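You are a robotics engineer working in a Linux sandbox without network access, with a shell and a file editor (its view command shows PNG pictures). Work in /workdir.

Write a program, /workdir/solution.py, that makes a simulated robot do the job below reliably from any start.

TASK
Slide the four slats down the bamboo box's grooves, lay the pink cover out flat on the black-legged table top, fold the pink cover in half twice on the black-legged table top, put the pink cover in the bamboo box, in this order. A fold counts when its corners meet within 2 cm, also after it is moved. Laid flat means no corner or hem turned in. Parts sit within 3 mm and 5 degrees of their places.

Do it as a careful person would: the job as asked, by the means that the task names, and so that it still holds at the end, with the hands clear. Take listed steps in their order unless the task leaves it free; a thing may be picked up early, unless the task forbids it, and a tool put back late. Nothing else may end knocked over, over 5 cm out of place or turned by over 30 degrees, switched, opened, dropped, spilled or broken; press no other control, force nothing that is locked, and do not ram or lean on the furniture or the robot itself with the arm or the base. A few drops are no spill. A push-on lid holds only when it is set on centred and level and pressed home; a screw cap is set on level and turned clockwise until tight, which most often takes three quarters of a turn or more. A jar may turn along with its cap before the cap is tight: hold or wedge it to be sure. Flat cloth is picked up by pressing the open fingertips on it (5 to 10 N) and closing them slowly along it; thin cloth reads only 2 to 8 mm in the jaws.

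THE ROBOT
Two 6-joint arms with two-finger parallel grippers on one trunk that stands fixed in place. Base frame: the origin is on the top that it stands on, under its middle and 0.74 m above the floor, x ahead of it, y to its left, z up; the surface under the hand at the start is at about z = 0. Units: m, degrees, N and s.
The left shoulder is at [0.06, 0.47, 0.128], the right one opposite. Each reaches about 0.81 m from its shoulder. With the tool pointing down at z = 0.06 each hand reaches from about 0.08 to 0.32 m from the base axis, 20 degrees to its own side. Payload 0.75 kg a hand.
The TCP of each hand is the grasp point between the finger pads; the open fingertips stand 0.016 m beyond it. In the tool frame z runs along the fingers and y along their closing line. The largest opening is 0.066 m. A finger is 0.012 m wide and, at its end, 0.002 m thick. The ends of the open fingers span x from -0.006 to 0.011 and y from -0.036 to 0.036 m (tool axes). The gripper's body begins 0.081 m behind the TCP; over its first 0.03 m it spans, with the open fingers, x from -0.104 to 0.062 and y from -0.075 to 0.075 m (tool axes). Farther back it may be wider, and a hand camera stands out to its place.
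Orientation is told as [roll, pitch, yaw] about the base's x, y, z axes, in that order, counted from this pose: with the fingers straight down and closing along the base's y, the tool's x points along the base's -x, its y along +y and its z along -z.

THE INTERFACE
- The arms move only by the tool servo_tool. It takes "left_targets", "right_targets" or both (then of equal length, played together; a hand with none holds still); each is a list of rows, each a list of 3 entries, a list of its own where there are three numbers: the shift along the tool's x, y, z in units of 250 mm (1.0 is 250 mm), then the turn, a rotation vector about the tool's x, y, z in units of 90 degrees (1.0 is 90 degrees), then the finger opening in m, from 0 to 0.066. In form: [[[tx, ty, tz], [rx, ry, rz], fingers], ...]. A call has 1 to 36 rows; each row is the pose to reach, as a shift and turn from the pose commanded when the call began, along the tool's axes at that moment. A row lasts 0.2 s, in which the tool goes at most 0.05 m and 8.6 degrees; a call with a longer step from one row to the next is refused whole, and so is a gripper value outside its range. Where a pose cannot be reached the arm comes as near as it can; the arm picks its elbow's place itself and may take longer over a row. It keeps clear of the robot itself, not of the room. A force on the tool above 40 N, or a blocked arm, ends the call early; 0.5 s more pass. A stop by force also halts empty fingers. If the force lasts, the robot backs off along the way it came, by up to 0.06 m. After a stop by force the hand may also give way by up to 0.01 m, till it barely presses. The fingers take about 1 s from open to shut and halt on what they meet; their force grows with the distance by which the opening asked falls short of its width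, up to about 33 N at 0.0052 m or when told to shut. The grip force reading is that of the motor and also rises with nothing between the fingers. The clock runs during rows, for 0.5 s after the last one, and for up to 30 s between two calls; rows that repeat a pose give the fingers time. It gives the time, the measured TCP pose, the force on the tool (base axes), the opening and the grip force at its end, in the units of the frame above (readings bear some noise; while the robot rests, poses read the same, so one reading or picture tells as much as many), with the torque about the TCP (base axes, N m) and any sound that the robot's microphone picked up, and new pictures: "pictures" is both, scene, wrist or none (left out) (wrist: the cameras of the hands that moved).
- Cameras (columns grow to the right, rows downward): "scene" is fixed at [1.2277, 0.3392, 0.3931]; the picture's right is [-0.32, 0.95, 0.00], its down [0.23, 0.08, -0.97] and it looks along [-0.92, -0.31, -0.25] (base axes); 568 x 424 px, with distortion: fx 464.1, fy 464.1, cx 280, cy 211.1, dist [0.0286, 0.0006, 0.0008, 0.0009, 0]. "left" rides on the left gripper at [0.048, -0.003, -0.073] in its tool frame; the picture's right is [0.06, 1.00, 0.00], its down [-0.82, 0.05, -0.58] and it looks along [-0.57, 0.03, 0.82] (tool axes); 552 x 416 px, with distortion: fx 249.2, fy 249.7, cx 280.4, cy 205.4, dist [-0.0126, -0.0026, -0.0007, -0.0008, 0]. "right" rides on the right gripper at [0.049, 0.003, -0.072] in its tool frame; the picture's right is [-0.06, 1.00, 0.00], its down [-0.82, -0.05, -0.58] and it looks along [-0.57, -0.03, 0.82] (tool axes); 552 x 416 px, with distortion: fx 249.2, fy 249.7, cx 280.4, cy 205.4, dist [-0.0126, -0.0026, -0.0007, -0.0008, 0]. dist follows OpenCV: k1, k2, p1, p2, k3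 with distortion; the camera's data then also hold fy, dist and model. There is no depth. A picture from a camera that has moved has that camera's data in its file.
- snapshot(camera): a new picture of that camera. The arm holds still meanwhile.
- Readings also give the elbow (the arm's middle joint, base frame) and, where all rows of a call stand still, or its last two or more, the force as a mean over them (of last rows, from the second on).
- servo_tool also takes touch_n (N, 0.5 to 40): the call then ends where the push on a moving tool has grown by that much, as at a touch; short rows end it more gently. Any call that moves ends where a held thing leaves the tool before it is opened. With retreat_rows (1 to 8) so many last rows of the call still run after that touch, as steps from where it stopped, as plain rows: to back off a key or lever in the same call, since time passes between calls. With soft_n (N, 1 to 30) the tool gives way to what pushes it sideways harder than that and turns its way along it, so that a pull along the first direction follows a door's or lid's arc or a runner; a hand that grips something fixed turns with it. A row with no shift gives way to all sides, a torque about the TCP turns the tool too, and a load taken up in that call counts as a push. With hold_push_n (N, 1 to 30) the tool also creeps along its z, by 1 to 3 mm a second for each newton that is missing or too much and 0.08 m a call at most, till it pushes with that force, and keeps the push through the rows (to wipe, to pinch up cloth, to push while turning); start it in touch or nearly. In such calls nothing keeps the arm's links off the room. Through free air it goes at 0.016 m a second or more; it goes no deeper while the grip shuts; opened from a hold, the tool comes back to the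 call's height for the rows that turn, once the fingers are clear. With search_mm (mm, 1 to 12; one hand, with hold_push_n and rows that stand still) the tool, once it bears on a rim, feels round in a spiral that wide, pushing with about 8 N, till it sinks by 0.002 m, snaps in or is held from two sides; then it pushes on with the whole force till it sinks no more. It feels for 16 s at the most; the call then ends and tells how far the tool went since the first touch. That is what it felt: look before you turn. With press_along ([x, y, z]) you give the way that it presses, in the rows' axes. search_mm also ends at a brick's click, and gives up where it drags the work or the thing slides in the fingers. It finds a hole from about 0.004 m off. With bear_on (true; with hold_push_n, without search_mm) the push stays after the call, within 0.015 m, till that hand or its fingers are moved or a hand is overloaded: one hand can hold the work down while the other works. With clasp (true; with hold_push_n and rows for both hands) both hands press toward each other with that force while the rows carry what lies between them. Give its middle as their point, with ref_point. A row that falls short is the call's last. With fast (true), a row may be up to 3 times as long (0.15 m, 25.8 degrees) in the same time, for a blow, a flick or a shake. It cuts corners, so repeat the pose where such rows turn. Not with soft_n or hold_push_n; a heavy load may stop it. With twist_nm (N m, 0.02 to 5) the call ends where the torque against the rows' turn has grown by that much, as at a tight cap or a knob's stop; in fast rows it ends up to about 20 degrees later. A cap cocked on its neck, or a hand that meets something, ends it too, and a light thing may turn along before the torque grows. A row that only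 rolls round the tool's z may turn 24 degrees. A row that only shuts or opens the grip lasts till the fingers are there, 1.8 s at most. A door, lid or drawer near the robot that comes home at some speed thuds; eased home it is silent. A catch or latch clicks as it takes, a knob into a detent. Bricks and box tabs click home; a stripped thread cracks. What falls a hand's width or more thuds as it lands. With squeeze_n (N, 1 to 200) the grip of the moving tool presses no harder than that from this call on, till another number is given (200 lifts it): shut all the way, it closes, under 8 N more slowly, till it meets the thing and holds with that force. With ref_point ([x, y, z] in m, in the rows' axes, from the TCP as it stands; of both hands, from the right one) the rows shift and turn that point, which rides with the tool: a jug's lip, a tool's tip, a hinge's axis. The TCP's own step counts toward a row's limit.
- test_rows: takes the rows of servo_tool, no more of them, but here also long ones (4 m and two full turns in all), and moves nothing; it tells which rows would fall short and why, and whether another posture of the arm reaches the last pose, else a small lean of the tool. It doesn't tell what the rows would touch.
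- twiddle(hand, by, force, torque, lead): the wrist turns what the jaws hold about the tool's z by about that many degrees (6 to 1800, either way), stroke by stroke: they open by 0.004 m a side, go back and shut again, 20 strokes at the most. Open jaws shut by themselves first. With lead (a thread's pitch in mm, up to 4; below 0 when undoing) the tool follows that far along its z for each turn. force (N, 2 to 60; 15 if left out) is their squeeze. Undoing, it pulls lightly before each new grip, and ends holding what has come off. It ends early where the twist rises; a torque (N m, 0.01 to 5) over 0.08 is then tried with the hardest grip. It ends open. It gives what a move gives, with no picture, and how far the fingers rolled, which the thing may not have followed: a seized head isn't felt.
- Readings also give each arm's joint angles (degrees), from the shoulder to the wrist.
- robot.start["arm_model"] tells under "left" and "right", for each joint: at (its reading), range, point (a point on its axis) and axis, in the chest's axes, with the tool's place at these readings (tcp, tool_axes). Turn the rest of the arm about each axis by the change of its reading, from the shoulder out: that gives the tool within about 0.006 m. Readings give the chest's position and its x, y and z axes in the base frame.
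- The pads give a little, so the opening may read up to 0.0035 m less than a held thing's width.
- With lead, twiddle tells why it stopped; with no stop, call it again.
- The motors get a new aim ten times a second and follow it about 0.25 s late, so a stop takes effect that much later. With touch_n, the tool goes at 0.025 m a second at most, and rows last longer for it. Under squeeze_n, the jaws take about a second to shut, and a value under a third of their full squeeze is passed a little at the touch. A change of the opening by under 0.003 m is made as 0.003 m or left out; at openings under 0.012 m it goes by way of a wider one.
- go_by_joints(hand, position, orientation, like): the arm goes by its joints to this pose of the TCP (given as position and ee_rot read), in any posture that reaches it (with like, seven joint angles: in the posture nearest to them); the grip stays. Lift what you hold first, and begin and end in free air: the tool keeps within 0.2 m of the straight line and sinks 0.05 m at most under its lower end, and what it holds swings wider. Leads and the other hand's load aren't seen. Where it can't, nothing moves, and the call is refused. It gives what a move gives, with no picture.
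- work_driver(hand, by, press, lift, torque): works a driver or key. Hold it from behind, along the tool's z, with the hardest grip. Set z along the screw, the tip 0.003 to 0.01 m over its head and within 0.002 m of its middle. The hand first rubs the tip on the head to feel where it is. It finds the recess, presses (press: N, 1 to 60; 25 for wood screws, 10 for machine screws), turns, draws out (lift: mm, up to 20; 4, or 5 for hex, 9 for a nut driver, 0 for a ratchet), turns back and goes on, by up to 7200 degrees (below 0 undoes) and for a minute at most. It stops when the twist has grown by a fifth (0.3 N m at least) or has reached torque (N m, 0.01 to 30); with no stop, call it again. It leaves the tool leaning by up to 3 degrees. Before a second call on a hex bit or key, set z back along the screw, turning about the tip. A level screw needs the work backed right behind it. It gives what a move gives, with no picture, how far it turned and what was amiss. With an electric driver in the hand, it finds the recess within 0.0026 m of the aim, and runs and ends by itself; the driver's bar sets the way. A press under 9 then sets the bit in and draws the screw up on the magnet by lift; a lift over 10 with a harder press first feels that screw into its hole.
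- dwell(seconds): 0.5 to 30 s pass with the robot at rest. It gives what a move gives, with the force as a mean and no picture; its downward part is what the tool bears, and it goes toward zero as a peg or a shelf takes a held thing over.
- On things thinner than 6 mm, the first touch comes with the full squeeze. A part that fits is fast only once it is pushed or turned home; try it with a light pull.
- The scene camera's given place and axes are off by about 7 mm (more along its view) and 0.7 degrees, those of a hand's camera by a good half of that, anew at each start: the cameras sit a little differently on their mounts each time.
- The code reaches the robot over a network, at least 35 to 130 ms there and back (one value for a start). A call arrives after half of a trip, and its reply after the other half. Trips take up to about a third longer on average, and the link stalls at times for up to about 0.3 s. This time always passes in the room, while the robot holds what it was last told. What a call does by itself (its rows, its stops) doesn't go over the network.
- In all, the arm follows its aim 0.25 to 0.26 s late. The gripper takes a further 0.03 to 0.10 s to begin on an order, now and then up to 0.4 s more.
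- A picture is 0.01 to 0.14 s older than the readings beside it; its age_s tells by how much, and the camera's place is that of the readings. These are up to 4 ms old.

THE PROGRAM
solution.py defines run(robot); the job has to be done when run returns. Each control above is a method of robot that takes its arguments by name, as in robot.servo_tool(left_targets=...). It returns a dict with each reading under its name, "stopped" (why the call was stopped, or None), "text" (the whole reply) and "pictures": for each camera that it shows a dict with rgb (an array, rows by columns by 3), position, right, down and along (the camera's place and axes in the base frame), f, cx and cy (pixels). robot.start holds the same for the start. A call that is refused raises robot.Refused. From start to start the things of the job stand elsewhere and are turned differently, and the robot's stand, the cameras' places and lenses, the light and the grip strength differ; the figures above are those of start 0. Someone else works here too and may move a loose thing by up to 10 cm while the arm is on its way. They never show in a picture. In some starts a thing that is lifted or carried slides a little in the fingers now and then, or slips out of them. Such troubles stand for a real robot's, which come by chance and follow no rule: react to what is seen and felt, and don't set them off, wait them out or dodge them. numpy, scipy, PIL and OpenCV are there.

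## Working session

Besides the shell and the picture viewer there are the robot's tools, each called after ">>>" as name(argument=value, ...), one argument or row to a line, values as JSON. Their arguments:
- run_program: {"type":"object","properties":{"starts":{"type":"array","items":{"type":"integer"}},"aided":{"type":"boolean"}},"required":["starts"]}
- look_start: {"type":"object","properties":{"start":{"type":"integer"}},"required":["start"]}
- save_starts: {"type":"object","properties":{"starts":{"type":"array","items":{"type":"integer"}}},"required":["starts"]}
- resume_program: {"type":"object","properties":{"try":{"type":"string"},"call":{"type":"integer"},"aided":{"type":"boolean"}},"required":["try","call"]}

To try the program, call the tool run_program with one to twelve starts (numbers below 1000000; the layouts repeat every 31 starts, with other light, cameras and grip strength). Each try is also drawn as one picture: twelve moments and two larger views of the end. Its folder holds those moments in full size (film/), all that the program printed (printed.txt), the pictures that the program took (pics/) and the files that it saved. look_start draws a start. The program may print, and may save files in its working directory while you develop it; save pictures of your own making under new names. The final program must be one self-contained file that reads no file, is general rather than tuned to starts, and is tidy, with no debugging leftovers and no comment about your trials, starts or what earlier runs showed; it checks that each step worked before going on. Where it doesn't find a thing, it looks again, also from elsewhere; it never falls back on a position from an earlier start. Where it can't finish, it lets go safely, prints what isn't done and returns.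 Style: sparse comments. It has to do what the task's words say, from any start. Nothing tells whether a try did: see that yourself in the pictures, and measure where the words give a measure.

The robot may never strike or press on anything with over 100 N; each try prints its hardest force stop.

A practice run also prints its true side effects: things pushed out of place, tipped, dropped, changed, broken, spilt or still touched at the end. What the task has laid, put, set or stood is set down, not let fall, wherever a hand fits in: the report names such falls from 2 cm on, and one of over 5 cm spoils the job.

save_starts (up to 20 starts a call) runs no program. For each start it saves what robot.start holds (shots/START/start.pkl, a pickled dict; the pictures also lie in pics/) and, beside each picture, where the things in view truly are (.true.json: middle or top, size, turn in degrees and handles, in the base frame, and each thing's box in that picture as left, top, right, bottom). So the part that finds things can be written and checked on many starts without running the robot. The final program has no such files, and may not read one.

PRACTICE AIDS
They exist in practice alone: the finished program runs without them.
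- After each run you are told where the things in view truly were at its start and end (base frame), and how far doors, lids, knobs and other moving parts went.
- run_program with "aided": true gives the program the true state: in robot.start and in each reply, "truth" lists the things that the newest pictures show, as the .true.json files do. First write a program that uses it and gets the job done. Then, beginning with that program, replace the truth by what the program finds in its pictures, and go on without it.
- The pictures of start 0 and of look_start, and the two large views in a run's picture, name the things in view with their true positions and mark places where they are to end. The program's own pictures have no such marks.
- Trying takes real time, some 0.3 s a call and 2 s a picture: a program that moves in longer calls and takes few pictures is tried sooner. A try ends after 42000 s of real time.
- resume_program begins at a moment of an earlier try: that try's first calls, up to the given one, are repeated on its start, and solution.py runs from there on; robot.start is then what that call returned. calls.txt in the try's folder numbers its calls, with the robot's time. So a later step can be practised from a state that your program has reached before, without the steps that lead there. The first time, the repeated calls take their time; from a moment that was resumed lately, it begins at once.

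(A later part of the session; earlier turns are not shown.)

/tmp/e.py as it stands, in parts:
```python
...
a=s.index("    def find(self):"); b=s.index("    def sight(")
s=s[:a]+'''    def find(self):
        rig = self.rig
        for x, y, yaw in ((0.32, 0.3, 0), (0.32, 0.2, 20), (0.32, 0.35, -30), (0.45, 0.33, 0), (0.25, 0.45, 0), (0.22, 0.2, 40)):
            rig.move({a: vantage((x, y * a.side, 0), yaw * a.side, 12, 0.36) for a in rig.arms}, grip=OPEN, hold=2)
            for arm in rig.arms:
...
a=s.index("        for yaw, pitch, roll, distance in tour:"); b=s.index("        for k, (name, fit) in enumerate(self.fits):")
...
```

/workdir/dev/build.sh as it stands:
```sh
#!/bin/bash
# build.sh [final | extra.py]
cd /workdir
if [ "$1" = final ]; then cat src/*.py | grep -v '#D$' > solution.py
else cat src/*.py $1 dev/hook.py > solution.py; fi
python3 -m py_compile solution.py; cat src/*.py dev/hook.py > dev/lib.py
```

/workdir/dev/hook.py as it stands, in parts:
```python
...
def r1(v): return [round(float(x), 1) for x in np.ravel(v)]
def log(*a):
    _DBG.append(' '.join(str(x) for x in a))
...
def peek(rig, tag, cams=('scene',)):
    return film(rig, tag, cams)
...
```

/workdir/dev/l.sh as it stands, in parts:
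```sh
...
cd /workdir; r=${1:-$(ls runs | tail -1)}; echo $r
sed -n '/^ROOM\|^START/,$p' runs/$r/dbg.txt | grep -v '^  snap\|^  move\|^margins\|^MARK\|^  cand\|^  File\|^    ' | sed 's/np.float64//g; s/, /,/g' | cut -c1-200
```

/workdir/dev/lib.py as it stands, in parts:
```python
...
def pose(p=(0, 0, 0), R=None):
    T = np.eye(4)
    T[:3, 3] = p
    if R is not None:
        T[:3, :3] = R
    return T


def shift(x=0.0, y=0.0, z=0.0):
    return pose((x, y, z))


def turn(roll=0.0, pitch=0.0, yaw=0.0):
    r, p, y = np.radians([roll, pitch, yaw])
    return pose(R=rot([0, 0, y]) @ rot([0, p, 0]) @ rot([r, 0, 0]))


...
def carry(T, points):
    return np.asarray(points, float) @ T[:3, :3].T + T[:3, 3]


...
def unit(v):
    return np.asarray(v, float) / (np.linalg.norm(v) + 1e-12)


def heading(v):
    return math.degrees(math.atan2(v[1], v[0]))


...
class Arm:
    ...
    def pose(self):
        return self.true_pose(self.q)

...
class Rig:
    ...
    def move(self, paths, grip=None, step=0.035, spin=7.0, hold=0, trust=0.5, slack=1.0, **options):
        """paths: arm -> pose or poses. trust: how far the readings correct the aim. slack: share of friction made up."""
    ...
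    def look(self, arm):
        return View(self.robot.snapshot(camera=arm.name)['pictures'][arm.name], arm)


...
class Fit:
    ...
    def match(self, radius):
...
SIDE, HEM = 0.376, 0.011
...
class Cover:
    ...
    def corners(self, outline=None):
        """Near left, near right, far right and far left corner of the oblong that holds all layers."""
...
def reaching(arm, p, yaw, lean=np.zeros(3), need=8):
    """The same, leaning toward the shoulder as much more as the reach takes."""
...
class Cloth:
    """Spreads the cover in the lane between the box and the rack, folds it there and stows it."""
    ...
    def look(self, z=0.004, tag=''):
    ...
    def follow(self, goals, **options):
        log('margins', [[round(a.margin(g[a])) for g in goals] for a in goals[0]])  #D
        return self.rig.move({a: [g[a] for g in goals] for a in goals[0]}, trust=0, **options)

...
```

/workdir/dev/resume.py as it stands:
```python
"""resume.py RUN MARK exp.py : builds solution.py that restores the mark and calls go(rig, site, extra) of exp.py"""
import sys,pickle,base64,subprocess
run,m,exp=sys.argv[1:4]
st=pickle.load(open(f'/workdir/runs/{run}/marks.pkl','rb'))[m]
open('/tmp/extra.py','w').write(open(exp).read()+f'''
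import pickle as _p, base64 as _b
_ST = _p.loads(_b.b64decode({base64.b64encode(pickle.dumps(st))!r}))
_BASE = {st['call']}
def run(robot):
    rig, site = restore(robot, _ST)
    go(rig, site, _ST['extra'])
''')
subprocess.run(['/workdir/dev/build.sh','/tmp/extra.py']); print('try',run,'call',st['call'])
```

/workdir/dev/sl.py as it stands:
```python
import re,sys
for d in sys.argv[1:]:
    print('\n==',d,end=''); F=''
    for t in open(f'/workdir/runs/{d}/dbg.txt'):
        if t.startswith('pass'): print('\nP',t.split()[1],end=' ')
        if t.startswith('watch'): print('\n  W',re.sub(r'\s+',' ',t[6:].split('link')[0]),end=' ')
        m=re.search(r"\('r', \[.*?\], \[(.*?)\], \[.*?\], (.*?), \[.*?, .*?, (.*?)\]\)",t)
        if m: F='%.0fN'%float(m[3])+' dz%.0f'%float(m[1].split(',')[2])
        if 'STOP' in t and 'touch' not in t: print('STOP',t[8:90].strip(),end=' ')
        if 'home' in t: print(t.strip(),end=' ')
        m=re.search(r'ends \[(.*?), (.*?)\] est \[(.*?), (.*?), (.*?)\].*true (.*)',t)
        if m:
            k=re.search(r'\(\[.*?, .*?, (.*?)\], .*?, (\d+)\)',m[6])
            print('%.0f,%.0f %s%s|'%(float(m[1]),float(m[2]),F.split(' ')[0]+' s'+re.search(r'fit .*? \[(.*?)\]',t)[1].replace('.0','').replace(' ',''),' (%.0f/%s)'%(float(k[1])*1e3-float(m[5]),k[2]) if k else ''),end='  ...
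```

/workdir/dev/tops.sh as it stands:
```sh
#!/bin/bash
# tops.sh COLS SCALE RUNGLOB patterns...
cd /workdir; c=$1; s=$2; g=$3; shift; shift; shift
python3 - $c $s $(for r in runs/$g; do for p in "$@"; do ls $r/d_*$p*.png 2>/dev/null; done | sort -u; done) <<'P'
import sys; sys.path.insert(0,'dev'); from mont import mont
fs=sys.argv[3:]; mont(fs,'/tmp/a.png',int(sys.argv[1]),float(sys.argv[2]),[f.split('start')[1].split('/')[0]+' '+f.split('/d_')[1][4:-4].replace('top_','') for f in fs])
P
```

```bash
cd /workdir && cat > dev/fs.py <<'E'
"""fs.py RUNPREFIX: per start, fold offsets by truth (layers ordered bottom..top)"""
import sys,glob,re,ast,numpy as np,itertools
def rows(f):
    for l in open(f):
        l=l.replace('np.float64','')
        if l.startswith('TRUE'):
            m=re.match(r'TRUE (\S+) (\[\[.*\]\]) (\S+)',l); yield m[1],np.array(ast.literal_eval(m[2])),float(m[3])
        elif l.startswith('PINCH'): yield 'P',[round(x[1]*1e3,1) for x in ast.literal_eval(l[6:])],0
for d in sorted(glob.glob(f'/workdir/runs/{sys.argv[1]}*'),key=lambda d:(d.split('/')[-1][:3],int(d.split('start')[1]))):
    out=[]; o=None; last=None
    for tag,c,op in rows(d+'/dbg.txt'):
        if tag=='P': out.append('p'+'/'.join(map(str,c))); continue
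        if tag.startswith('flat'):
            m=c.mean(0); o=np.argsort([(np.degrees(np.arctan2(*(p-m)[1::-1]))-90)%360 for p in c])
            if op>0.5 or tag!='flat0': out.append(f'F{op}@{c[o[0],0]},{c[o[0],1]}')
        elif o is None: continue
        elif tag=='fold1': c=c[o]; out.append('| 1: L%d,%d R%d,%d'%(*(c[3]-c[0])[:2],*(c[2]-c[1])[:2]))
        elif tag=='turned': c=c[o]; out.append('| t: n%d,%d f%d,%d'%(*(c[3]-c[0])[:2],*(c[2]-c[1])[:2]))
        elif tag in('fold2','end','pat','fixed'):
            c=c[o][[0,3,2,1]]; e=c[1:]-c[0]; sp=max(np.linalg.norm((a-b)[:2]) for a,b in itertools.combinations(c,2))
            out.append(f'| {tag[0] if tag!="fold2" else 2}: '+' '.join('%d,%d'%tuple(x[:2]) for x in e)+f' z{e[2,2]} [{sp:.0f}]')
    print(d.split('/')[-1].replace('start',''),' '.join(out))
E
python3 dev/fs.py 039; dev/tops.sh 8 0.5 '039_start*' top_flat1 top_fold1 top_turned; python3 dev/sl.py 039_start47 | tail -40 | cut -c1-150
```

```text
039_31 p3.8/5.4 F0.97@175,146 p3.8/4.3 F1.0@131,145 p3.0/3.8 | 1: L1,3 R-2,8 p6.5/7.3 | t: n-6,-13 f-5,-15 p6.7/8.9 | 2: -5,-13 -1,-8 174,139 z33 [235] p7.6 | 2: -8,-13 -8,-7 165,137 z33 [229] p7.6 | 2: -10,-14 -8,-8 161,138 z33 [229] p8.4
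039_32 p4.2/4.2 F0.98@122,134 p2.5/3.9 F1.0@137,135 p3.7/3.4 | 1: L6,1 R-2,8 p8.5/10.3 | t: n-11,1 f-3,-10 p4.3/7.2 | t: n-7,0 f1,-12 p5.0/4.3 | t: n-2,-2 f10,-9 p5.8/7.0 | 2: -1,-3 7,4 30,15 z18 [36] p7.0 | 2: 1,-1 6,3 29,16 z16 [33] p7.8 | 2: -2,-3 5,0 27,14 z22 [34] p8.5
039_34 p3.8/3.8 F1.0@133,149 p2.8/5.3 F1.0@148,138 p3.8/6.3 | 1: L1,2 R1,6 p7.0/9.8 | t: n-8,-8 f-3,4 p10.9/8.0 | 2: -8,-9 -4,-8 11,-15 z25 [20] p7.3 | 2: -6,-8 -5,-9 10,-13 z21 [17] p8.0 | 2: -7,-8 -6,-9 9,-14 z25 [17] p8.4
039_36 p3.3/4.0 F0.98@160,127 p6.7/4.0 F0.99@146,145 p3.9/3.9 | 1: L5,3 R-1,8 p8.7/7.9 | t: n-6,0 f0,2 p10.5/10.5 | 2: -5,1 -8,1 9,1 z25 [17] p8.5 | 2: -5,1 -7,-1 6,-2 z22 [13] p8.7 | 2: -7,-1 -9,-1 5,-4 z21 [14] p8.5
039_38 p3.9/4.4 F0.99@132,144 p3.9/3.7 | 1: L2,8 R-2,7 p6.9/7.6 | t: n-9,0 f-5,-13 p4.4/7.1 | t: n-8,0 f-3,-13 p8.0/7.6 | 2: -7,-1 0,-3 15,9 z28 [24] p8.0 | 2: -8,0 -2,-5 11,5 z27 [20] p8.3 | 2: -10,0 -4,-6 10,1 z28 [20] p8.3
039_40 
039_44 p4.1/6.3 F0.99@140,139 p3.7/4.1 | 1: L1,0 R7,5 p7.0/7.4 | t: n-3,0 f-7,4 p9.6/8.1 | 2: -3,0 2,-2 13,-7 z23 [17] p8.1 | 2: -5,0 0,-2 10,-10 z22 [18] p8.9 | 2: -5,0 0,-2 9,-10 z22 [17] p8.9
039_47 p5.2/6.0 F1.0@105,94 p3.9/4.7 | 1: L6,6 R-1,7 p5.7/8.5 | t: n-6,0 f2,7 p8.7/7.3 | 2: -5,0 -6,1 18,-5 z26 [25] p8.3 | 2: -7,1 -9,-1 13,-11 z23 [24] p8.5 | 2: -7,2 -9,0 12,-12 z22 [24] p8.5

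== 039_start47
P 0.83 16,14 0N s-1,0 (1/1)| 5,16 -0N s-1,0 (0/2)| -5,3 0N s-1,-0.5 (0/1)| -4,-2 0N s-2,-0.5 (1/0)| -8,-9 0N s-2,-0.5 (0/0)| -23,-24 1N s-2,-0.5 (1/0)
P 0.91 16,14 1N s2,0 (-1/1)| 5,17 -0N s2,0.5 (-2/3)| 7,2 -0N s1,-3.5 (-1/1)| 1,5 0N s1,-5 (-1/0)| -2,4 1N s2,-6 (-1/1)| -15,5 2N s2,-1 (-2/4)| -15,-1 
P 0.94 16,12 2N s-0,-1 (-0/1)| 4,17 2N s-0,0 (-0/3)| 1,6 0N s-1,-1.5 (1/1)| -4,7 -0N s-1,-2 (0/2)| -15,2 0N s-0,2.5 (0/4)| -11,4 1N s1,5.5 (-0/3)| -14
P 0.93 20,20 1N s3,0.5 (-2/0)| 6,16 1N s3,0.5 (-2/2)| -1,5 -0N s2,-1 (-2/2)| -6,6 -1N s2,-1 (-2/3)| -5,0 0N s2,0 (-2/2)| -5,-4 -1N s2,0.5 (-1/0)| -10,
```

View /tmp/a.png

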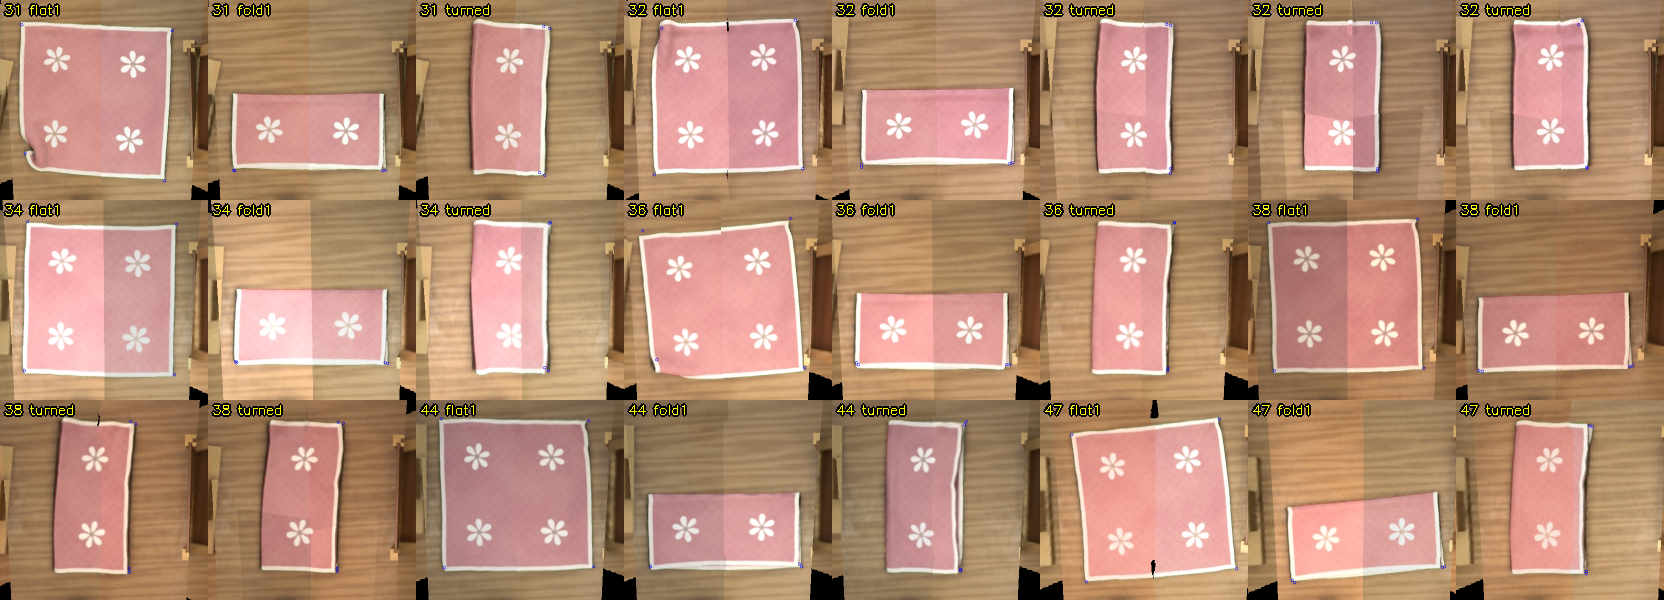

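```bash
cd /workdir && cat > exp/g2.py <<'E'
def drag(self, cover, angle, goal, push=5, lead=0.04, back=0.05):
    rig = self.rig
    c = cover.corners(); m = c.mean(0)
    along = unit(c[0] + c[3] - c[1] - c[2]) if angle > 0 else unit(c[0] + c[1] - c[2] - c[3])
    h0 = heading(along) - 90; h1 = 90 if angle > 0 else 0
    def at(s, z):
        F = pose(m + s * (goal - m)) @ turn(yaw=h0 + s * (h1 - h0))
        return {a: reaching(a, carry(F, (-a.side * lead * np.sign(angle), a.side * (SIDE / 2 - back), z)), heading(F[:3, 0]) - 90 * a.side) for a in rig.arms}
    self.follow([at(0, 0.06), at(0, 0.02)], grip=0.0)
    self.follow([at(0, 0.008)], step=0.004)
    self.follow([at(0, 0.008)] * 3 + [at(s, 0.008) for s in np.arange(1, 31) / 30], hold_push_n=push)
    log([(r1((a.pose - at(1, 0.008)[a])[:3, 3] * 1e3)) for a in rig.arms])
    peek(rig, 'dragged')
    rig.move({a: shift(z=0.06) @ a.goal for a in rig.arms}, step=0.015)

def go(rig, site, extra):
    self = Cloth(rig, site); self.lane = extra['lane']; log('START')
    for k in range(2):
        cover = self.look(0.009, 'fold1')
        drag(self, cover, 90, np.array([0.315, -0.035, 0]))
        cover = self.look(0.009, 'turned')
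        drag(self, cover, -90, np.array([0.225, self.lane, 0]))
    cover = self.look(0.009, 'fold1')
E
python3 dev/resume.py 039_start44 fold1 exp/g2.py
```

```text
try 039_start44 call 291
```

>>> resume_program(
  try="039_start44",
  call=291,
  aided=true,
)

```text
start 44: the program ran to its end; ended at 626 s after 35 calls; force stops 0; side effects: none; picture: runs/040_start44/film.png
truly, at the start (base frame, m): side slat middle [0.368, 0.353, 0.034], turned -1.0 degrees; side slat middle [0.367, 0.303, 0.034], turned -1.0 degrees; side slat middle [0.367, 0.253, 0.034], turned -1.0 degrees; side slat middle [0.366, 0.203, 0.034], turned -1.0 degrees; pink cover middle [0.355, -0.059, 0.021], its own corners [[0.281, 0.054, 0.04], [0.318, -0.106, 0.003], [0.369, -0.193, 0.003], [0.449, 0.079, 0.01]], 32% lying open; bamboo box top [0.305, -0.4, 0.009], turned 0.0 degrees; slat insert middle [0.367, 0.278, 0.012], turned -91.0 degrees; bamboo box middle [0.305, -0.4, 0.031], turned -90.0 degrees; yellow t-shirt middle [0.594, -0.5, 0.035], its own corners (two of the hem, then the upper outer ends) [[0.513, -0.495, 0.002], [0.589, -0.477, 0.001], [0.61, -0.598, 0.001], [0.533, -0.427, 0.003]], the middle of its top edge [0.686, -0.552, 0.002], 17% lying open
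truly, at the end (base frame, m): side slat middle [0.321, -0.287, 0.035], turned 178.0 degrees; side slat middle [0.442, -0.416, 0.035], turned -92.0 degrees; side slat middle [0.191, -0.408, 0.035], turned -92.0 degrees; side slat middle [0.313, -0.537, 0.035], turned 178.0 degrees; pink cover middle [0.233, -0.05, 0.006], its own corners [[0.135, 0.128, 0.011], [0.137, -0.233, 0.003], [0.142, -0.225, 0.011], [0.137, 0.127, 0.016]], 50% lying open; black-legged table top top [0.29, -0.05, 0.0], turned -90.0 degrees; bamboo box top [0.316, -0.412, 0.009], turned -2.0 degrees; slat insert middle [0.367, 0.278, 0.012], turned -91.0 degrees; bamboo box middle [0.316, -0.412, 0.031], turned -92.0 degrees
```

```bash
cd /workdir && wc -l src/*.py && cat src/60_cloth.py
```

```text
   99 src/10_geom.py
  192 src/20_robot.py
  317 src/30_vision.py
  111 src/35_survey.py
  228 src/40_slats.py
  108 src/50_sight.py
  285 src/60_cloth.py
    5 src/90_main.py
 1345 total
# ---------------------------------------------------------------- the cover

def leaning(p, yaw, *leans):
    """Shut fingertips at p, the hand leaning toward each level vector by its length in degrees."""
    T = tool((0, 0, 0), yaw) @ shift(z=-TIP)
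    for lean in leans:
        T = pose(R=rot(np.cross(UP, np.radians(lean)))) @ T
    return pose(p) @ T


def reaching(arm, p, yaw, lean=np.zeros(3), need=8):
    """The same, leaning toward the shoulder as much more as the reach takes."""
    home = unit(flat(arm.shoulder - p))
    for extra in np.arange(0, 50, 1.5):
        T = leaning(p, yaw, lean + extra * home)
        if arm.margin(T) > need:
            break
    return T


class Bite:
    """One fingertip pins the cloth while the other comes in along the table and gathers it up."""

    def __init__(self, arm, pin, inward, yaw, width, lean, tilt=0.0):
        self.arm, self.pin, self.inward, self.width = arm, pin, inward, width
        self.yaw = wrap(yaw + wrap(heading(inward) + 90 - yaw, 180))
        self.side = np.cross(UP, inward) * np.sign(np.cross(UP, inward) @ (arm.shoulder - pin))
        for self.tilt in np.arange(tilt, 46, 1.5):
            self.shut = leaning(pin, self.yaw, self.tilt * self.side, -lean * inward)
            self.start = self.shut @ shift(y=-np.sign(self.shut[:3, 1] @ inward) * width / 2)
            self.margin = min(arm.margin(self.start), arm.margin(self.shut), arm.margin(shift(z=0.03) @ self.start))
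            if self.margin > 6:
                break


FOLDS = {1: (0.044, 0.035, 3, 6, (0.015, 0.015), 0, 0.003, 0.004), 2: (0.054, 0.043, 6, 8, (0.024, 0.022), 27, 0.010, 0.0)}


class Cloth:
    """Spreads the cover in the lane between the box and the rack, folds it there and stows it."""
    NEAR = 0.125

    def __init__(self, rig, site):
        self.rig, self.site = rig, site
        self.giver, self.taker = site.nearest['rack'], site.nearest['box']
        self.lane = (site.places['box'] + site.places['rack'])[1, 3] / 2
        self.lays = 0

    def look(self, z=0.004, tag=''):
        rig, views = self.rig, []
        for x, height, tilt in ((0.31, 0.37, 16), (0.24, 0.37, 25), (0.38, 0.3, 12), (0.31, 0.26, -12)):
            rig.move({a: tool((x, self.lane + 0.25 * a.side, height), -90 * a.side, -tilt) for a in rig.arms}, grip=OPEN, hold=2)
            views += [rig.look(a) for a in rig.arms]
            cover = Cover(views, z)
            if cover.found and cover.unseen.sum() < 3:
                break
        if not cover.found:
            raise Failed('the cover was not found')
        seen(tag, cover, views, self)  #D
        return cover

    def make_room(self):
        """Slides the empty rack a little aside if the cover would not lie flat between it and the box."""
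        rig, arm, side = self.rig, self.giver, self.giver.side
        rack = self.site.places['rack'] @ turn(yaw=180 * (self.site.places['rack'][0, 0] < 0))
        square = np.array([(1, 1, 0), (1, -1, 0), (-1, 1, 0), (-1, -1, 0)])
        edge = (side * carry(rack, square * [*RACK_HALF, 0])[:, 1]).min()
        wall = (side * carry(self.site.places['box'], square * BOX_HALF)[:, 1]).max()
        need = min(0.035, SIDE + 0.06 - (edge - wall))
        log('ROOM', r1([edge * 1e3, wall * 1e3, need * 1e3]))  #D
        if need > 0.008:
            spot = rack @ shift(-side * 0.035 * np.clip(heading(rack[:3, 0]) / 10, -1, 1), -side * (RACK_HALF[1] + 0.015), 0.012)
            T = spot @ leaning((0, 0, 0), 0)
            rig.move({arm: [shift(z=0.1) @ T, T]}, grip=0.0)
            rig.move({arm: shift(y=side * (0.017 + need)) @ T}, step=0.008)
            rig.move({arm: [shift(y=side * need) @ T, shift(y=side * need, z=0.1) @ T]})
            edge += need
        self.lane = side * min((edge + wall) / 2, wall + SIDE / 2 + 0.035)

    def holding(self, arms, least=0.0022):
        return all(a.width > least for a in arms)

    def pinch(self, bites, push, least=0.0022):
        rig = self.rig
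        above = {b.arm: shift(z=0.014) @ b.start for b in bites}
        rig.move({a: [shift(z=0.04) @ T, T] for a, T in above.items()}, grip={b.arm: b.width for b in bites})
        rig.settle(above, 0.002, tries=3)
        rig.move({b.arm: shift(z=0.001) @ b.start for b in bites}, step=0.004)
        shut = np.clip((np.arange(15) - 4) / 9, 0, 1)
        plans = {b.arm: [(pose(b.inward * (b.width - 0.005) / 2 * s) @ b.arm.aim, b.width * (1 - g), b.arm.lean, b.arm.goal)
                         for s, g in zip(shut[1:], shut)] for b in bites}
        if not rig.play(plans, 0.0, dict(hold_push_n=push)):
            rig.grip({b.arm: 0.0 for b in bites})
        log('PINCH', [(b.arm.name, b.arm.width, round(b.tilt), round(b.margin), r1((carry(b.arm.pose, (0, 0, TIP)) - b.pin) * 1e3)) for b in bites])  #D
        if self.holding(plans, least):
            return True
        rig.move({b.arm: pose(0.012 * UP - 0.005 * b.inward) @ b.arm.goal for b in bites}, step=0.01, trust=0)
        self.release({b.arm: -b.inward for b in bites})
        return False

    def follow(self, goals, **options):
        log('margins', [[round(a.margin(g[a])) for g in goals] for a in goals[0]])  #D
        return self.rig.move({a: [g[a] for g in goals] for a in goals[0]}, trust=0, **options)

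    def release(self, ways, width=0.024):
        """Opens a little and rises away along these level vectors, which lets the gathered edge drop open."""
        self.rig.grip({a: [0.013, width, width] for a in ways})
        self.rig.move({a: [pose(0.008 * u + 0.015 * UP) @ a.goal, pose(0.02 * u + 0.04 * UP) @ a.goal, shift(z=0.07) @ a.goal]
                       for a, u in ways.items()}, step=0.012, trust=0)

    def both(self, middle, half, yaw=0.0, tilt=0.0, lean=0.0):
        """Poses in which the two hands hold a hem taut and level."""
        F = pose(middle) @ turn(yaw=yaw)
        return {a: F @ shift(y=half * a.side) @ turn(pitch=lean) @ leaning((0, 0, 0), -90 * a.side, (0, tilt * a.side, 0))
                for a in self.rig.arms}

    def hems(self, cover, layered):
        """Pairs of bites near the two ends of one hem, the most promising first, with their distances from the corners."""
        width, depth, lean, height = (0.03, 0.042, 0, 0.01) if layered else (0.044, 0.035, 3, 0.003)
        options, tips = [], cover.tips()
        for i, j in itertools.permutations(tips, 2):
            length = (j - i) % len(cover.outline) * cover.STEP
            if not 0.16 < length < SIDE + 0.08:
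                continue
            merit = 4 * cover.hem[cover.run(i, 0, length)].mean() - 12 * max(0, abs(length - SIDE) - 0.015)
            merit -= sum(tips[k] > 70 for k in cover.run(i, 0.04, length - 0.04) if k in tips)
            spots = []
            for k, way in ((i, 1), (j, -1)):
                clean = 65 < tips[k] < 110 and cover.hem[cover.run(k, -0.03, 0.03)].mean() > 0.9
                inset = 0.015 + 0.015 * layered if clean else 0.07
                point, inward = cover.line(cover.run(k, way * max(0.01, inset - 0.03), way * (inset + 0.04)))
                along = way * np.cross(inward, UP)
                pin = point + along * (inset - along @ (point - cover.outline[k])) + depth * inward + height * UP
                merit += 0.5 * clean + cover.hem[cover.run(k, way * (inset - 0.015), way * (inset + 0.015))].mean()
                spots.append((pin, inward, inset))
            for sense in (1, -1):
                left, right = spots[::sense]
                span = left[0] - right[0]
                tilt = np.clip(270 * (0.245 - np.linalg.norm(span)), 0, 30)
                if np.linalg.norm(span) > 0.13 and unit(span)[1] > -0.2:
                    bites = [Bite(a, pin, inward, heading(sense * inward) - 90 * a.side, width, lean, tilt)
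                             for a, (pin, inward, _) in zip(self.rig.arms, (left, right))]
                    if all(b.margin > 6 and self.roomy(b) for b in bites):
                        cost = sum(b.tilt for b in bites) / 100 - unit(span)[1] - 0.1 * sense - merit
                        options.append((cost, bites, (left[2], right[2])))
        options.sort(key=lambda o: o[0])
        log('HEMS', [(round(-m, 2), [r1(b.pin[:2] * 1e3) + [round(b.yaw)] for b in bs], h) for m, bs, h in options[:3]])  #D
        return [o[1:] for o in options]

    def roomy(self, bite):
        """Whether the open fingers keep off the box and the robot's trunk."""
        points = carry(bite.start, [(0, y * (bite.width / 2 + 0.025), 0) for y in (-1, 1)])
        inside = np.abs(carry(inv(self.site.places['box']), points)[:, :2]).max(1) < BOX_HALF + 0.008
        return not inside.any() and np.linalg.norm(bite.pin[:2]) > 0.12

    def lay(self, bites, insets):
        """Hangs the cover up by one hem and trails it out along the lane."""
        y, half = self.lane + 0.7 * (insets[1] - insets[0]), (SIDE - sum(insets)) / 2
        self.follow([{b.arm: reaching(b.arm, b.pin + 0.045 * UP, b.yaw, b.tilt * b.side) for b in bites}], step=0.02)
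        x = (bites[0].pin[0] + bites[1].pin[0]) / 2
        self.follow([self.both((0.4 * x + 0.07, y, 0.23), half - 0.002, 0, 20), self.both((0.08, y, 0.37), half, 0, 32)], hold=3, step=0.03)
        peek(self.rig, 'hang')  #D
        path = [self.both((x, y, z), half, 0, tilt, lean) for x, z, tilt, lean in
                ((0.12, 0.345, 30, 0), (0.22, 0.27, 25, 0), (0.34, 0.15, 12, 3), (0.44, 0.05, 3, 3), (0.49, 0.016, 0, 3))]
        self.follow(path[:2], step=0.025)
        self.follow(path[2:], step=0.02, hold=1)
        log('LAID', [(a.width, r1((a.pose - a.goal)[:3, 3] * 1e3)) for a in self.rig.arms])  #D
        self.release({a: np.array([0.5, 0, 0]) for a in self.rig.arms}, 0.03)

    def is_flat(self, cover):
        c = cover.corners()
        edges = np.roll(c, -1, 0) - c
        sides = np.linalg.norm(edges, axis=1)
        dent = (np.cross(edges[:, None] / sides[:, None, None], cover.outline - c[:, None])[..., 2]).min(0).max()
        distances = np.linalg.norm(cover.outline[:, None] - c, axis=2)
        turned_in = (cover.read(cover.white, cover.outline + 0.028 * cover.inward) > 0.5) & (distances.min(1) > 0.03)
        log('FLAT', r1(sides * 1e3), round(cover.area / SIDE ** 2, 3), r1(dent * 1e3), r1(distances.min(0).max() * 1e3), int((~cover.hem).sum()), int(turned_in.sum()), r1(heading(edges[1] - edges[3])))  #D
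        return (sides.min() > SIDE - 0.014 and cover.area > 0.965 * SIDE ** 2 and dent < 0.013
                and distances.min(0).max() < 0.008 and (~cover.hem).sum() < 10 and turned_in.sum() < 4)

    def spread(self):
        for attempt in range(5):
            cover = self.look(tag='flat%d' % self.lays)
            if self.is_flat(cover):
                return cover
            bites, insets = self.hems(cover, self.lays > 0 and cover.area < 0.65 * SIDE ** 2)[0]
            if self.pinch(bites, 6):
                self.lay(bites, insets)
                self.lays += 1
        raise Failed('the cover could not be laid flat')

    def land(self, path, way):
        """Follows a path slowly, making up on its last leg for how far the hands lag or sag before it."""
        self.follow(path[:-1], step=0.015, hold=1)
        misses = {a: (a.pose - a.goal)[:3, 3] for a in path[-1]}
        across = np.cross(UP, way)
        drift = np.mean(list(misses.values()), 0) @ across
        self.follow([{a: pose(across * (misses[a] @ across - drift) - misses[a]) @ T for a, T in path[-1].items()}], step=0.01, hold=1)
        log('DOWN', [(a.width, r1(misses[a] * 1e3), r1((a.pose - T)[:3, 3] * 1e3)) for a, T in path[-1].items()])  #D

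    def fold(self, cover, layers):
        """Both hands bring the far edge onto the near one."""
        width, depth, lean, push, insets, tilt, short, aside = FOLDS[layers]
        c = cover.corners()
        far, near = unit(c[3] - c[2]), unit(c[0] - c[1])
        back, out = np.cross(UP, far), np.cross(near, UP)
        bites = [Bite(a, cover.rim(p - inset * a.side * far, back) + depth * back + 0.003 * layers * UP, back, -90 * a.side, width, lean, tilt)
                 for a, p, inset in zip(self.rig.arms, (c[3], c[2]), insets)]
        if not self.pinch(bites, push, (0.0022, 0.0055)[layers - 1]):
            return False
        start, half = flat(bites[0].pin + bites[1].pin) / 2, np.linalg.norm(bites[0].pin - bites[1].pin) / 2 + 0.001
        hemmed = c[1] + (start - c[2]) @ far * near if layers == 2 else (c[0] + c[1]) / 2
        end = hemmed + (depth + short) * out + aside * near
        path = [self.both(start + s * (end - start) + (z + 0.012 * s * (layers - 1)) * UP, half, heading(s * (out + back) - back), tilt, -lean)
                for s, z, lean in ((0, 0.03, 0), (0.08, 0.07, 0), (0.25, 0.125, 0), (0.5, 0.15, 0), (0.72, 0.125, 10),
                                   (0.87, 0.075, 15), (0.94, 0.04, 17), (1, 0.02, 17))]
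        self.follow(path[:4], step=0.025)
        peek(self.rig, 'mid%d' % layers, ('scene', 'left', 'right'))  #D
        self.land(path[4:], out)
        peek(self.rig, 'down%d' % layers, ('scene', 'left', 'right'))  #D
        self.release({a: -out for a in self.rig.arms})
        return True

    def turn_strip(self, cover):
        """Lifts the once folded cover by its open edge and lays it lengthwise, where both hands reach both its ends."""
        c = cover.corners()
        along = unit(c[0] - c[1])
        out = np.cross(along, UP)
        bites = [Bite(a, cover.rim(p - 0.024 * a.side * along, out) + 0.043 * out + 0.006 * UP, out, -90 * a.side, 0.054, 6)
                 for a, p in zip(self.rig.arms, c[:2])]
        if not self.pinch(bites, 8, 0.0055):
            return False
        middle, half = flat(bites[0].pin + bites[1].pin) / 2, np.linalg.norm(bites[0].pin - bites[1].pin) / 2

        def at(p, yaw, lean=0):
            F = pose(p) @ turn(yaw=yaw)
            return {a: reaching(a, carry(F, (0, half * a.side, 0)), yaw - 90 * a.side, -lean * F[:3, 0]) for a in self.rig.arms}

        x, y = self.NEAR + SIDE / 2, -0.085
        self.follow([at(middle + s * out + z * UP, heading(out)) for s, z in ((0, 0.035), (0.03, 0.11), (0.08, 0.2))], step=0.02)
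        self.follow([at((0.27, -0.02, 0.24), 20), at((0.3, 0.02, 0.24), 55), at((x, y + 0.16, 0.22), 90)], hold=3, step=0.025, spin=4)
        peek(self.rig, 'thang')  #D
        self.follow([at((x, y + s, z), 90, lean) for s, z, lean in
                     ((0.16, 0.165, 0), (0.12, 0.13, 0), (0.07, 0.085, 3), (0.03, 0.04, 5), (0, 0.024, 5))], step=0.015, hold=1)
        self.release({a: np.array([0, -0.5, 0]) for a in self.rig.arms}, 0.026)
        return True

    def stow(self, cover):
        """One hand takes all four corners, and trails the folded cover into the box along its diagonal."""
        rig, arm, depth = self.rig, self.taker, 0.058
        c = cover.corners()
        out = unit(unit(c[0] - c[1]) + unit(c[2] - c[1]))
        rig.move({self.giver: self.site.rest(self.giver), arm: vantage(self.site.places['box'][:3, 3], 90, 10, 0.3)}, hold=2)
        self.site.sight(arm, 'box')
        bite = Bite(arm, c[1] + depth * out + 0.012 * UP, out, 135, OPEN, 7)
        if not self.pinch([bite], 10, 0.0095):
            return False
        pin = flat(bite.pin)
        self.follow([{arm: reaching(arm, pin + s * out + z * UP, bite.yaw)} for s, z in
                     ((0.015, 0.07), (0.06, 0.15), (0.11, 0.23), (0.11, 0.3))], step=0.018)
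        peek(rig, 'shang')  #D
        box = self.site.places['box']
        way = max(((box @ turn(yaw=45 + 90 * k))[:3, 0] for k in range(4)), key=lambda v: v @ out)
        yaw, end = bite.yaw + wrap(heading(way) - heading(out)), box[:3, 3] + FLOOR * UP + (depth - SIDE / 8 ** 0.5) * way
        path = [{arm: reaching(arm, end + s * way + z * UP, yaw, -lean * way)} for s, z, lean in
                ((0.17, 0.295, 0), (0.205, 0.235, 0), (0.15, 0.19, 0), (0.08, 0.125, 5), (0.025, 0.06, 8), (0, 0.028, 8))]
        self.follow(path[:1], step=0.025, hold=4)
        self.follow(path[1:2], step=0.02, hold=3)
        self.follow(path[2:], step=0.012, hold=1)
        self.release({arm: -0.3 * way}, 0.03)
        rig.move({arm: vantage(box[:3, 3] + [0.02, 0, 0], 0, 5, 0.33)}, grip=OPEN, hold=2)
        peek(rig, 'end', ('scene', 'right'))  #D
        return True

    def run(self):
        self.make_room()
        cover = self.spread()
        for step, z, tag in ((lambda c: self.fold(c, 1), 0.004, 'flat'), (self.turn_strip, 0.009, 'fold1'), (lambda c: self.fold(c, 2), 0.009, 'turned'), (self.stow, 0.018, 'fold2')):
            for k in range(3):
                cover = cover or self.look(z, tag)
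                done, cover = step(cover), None
                if done:
                    break
            else:
                raise Failed(tag)
```

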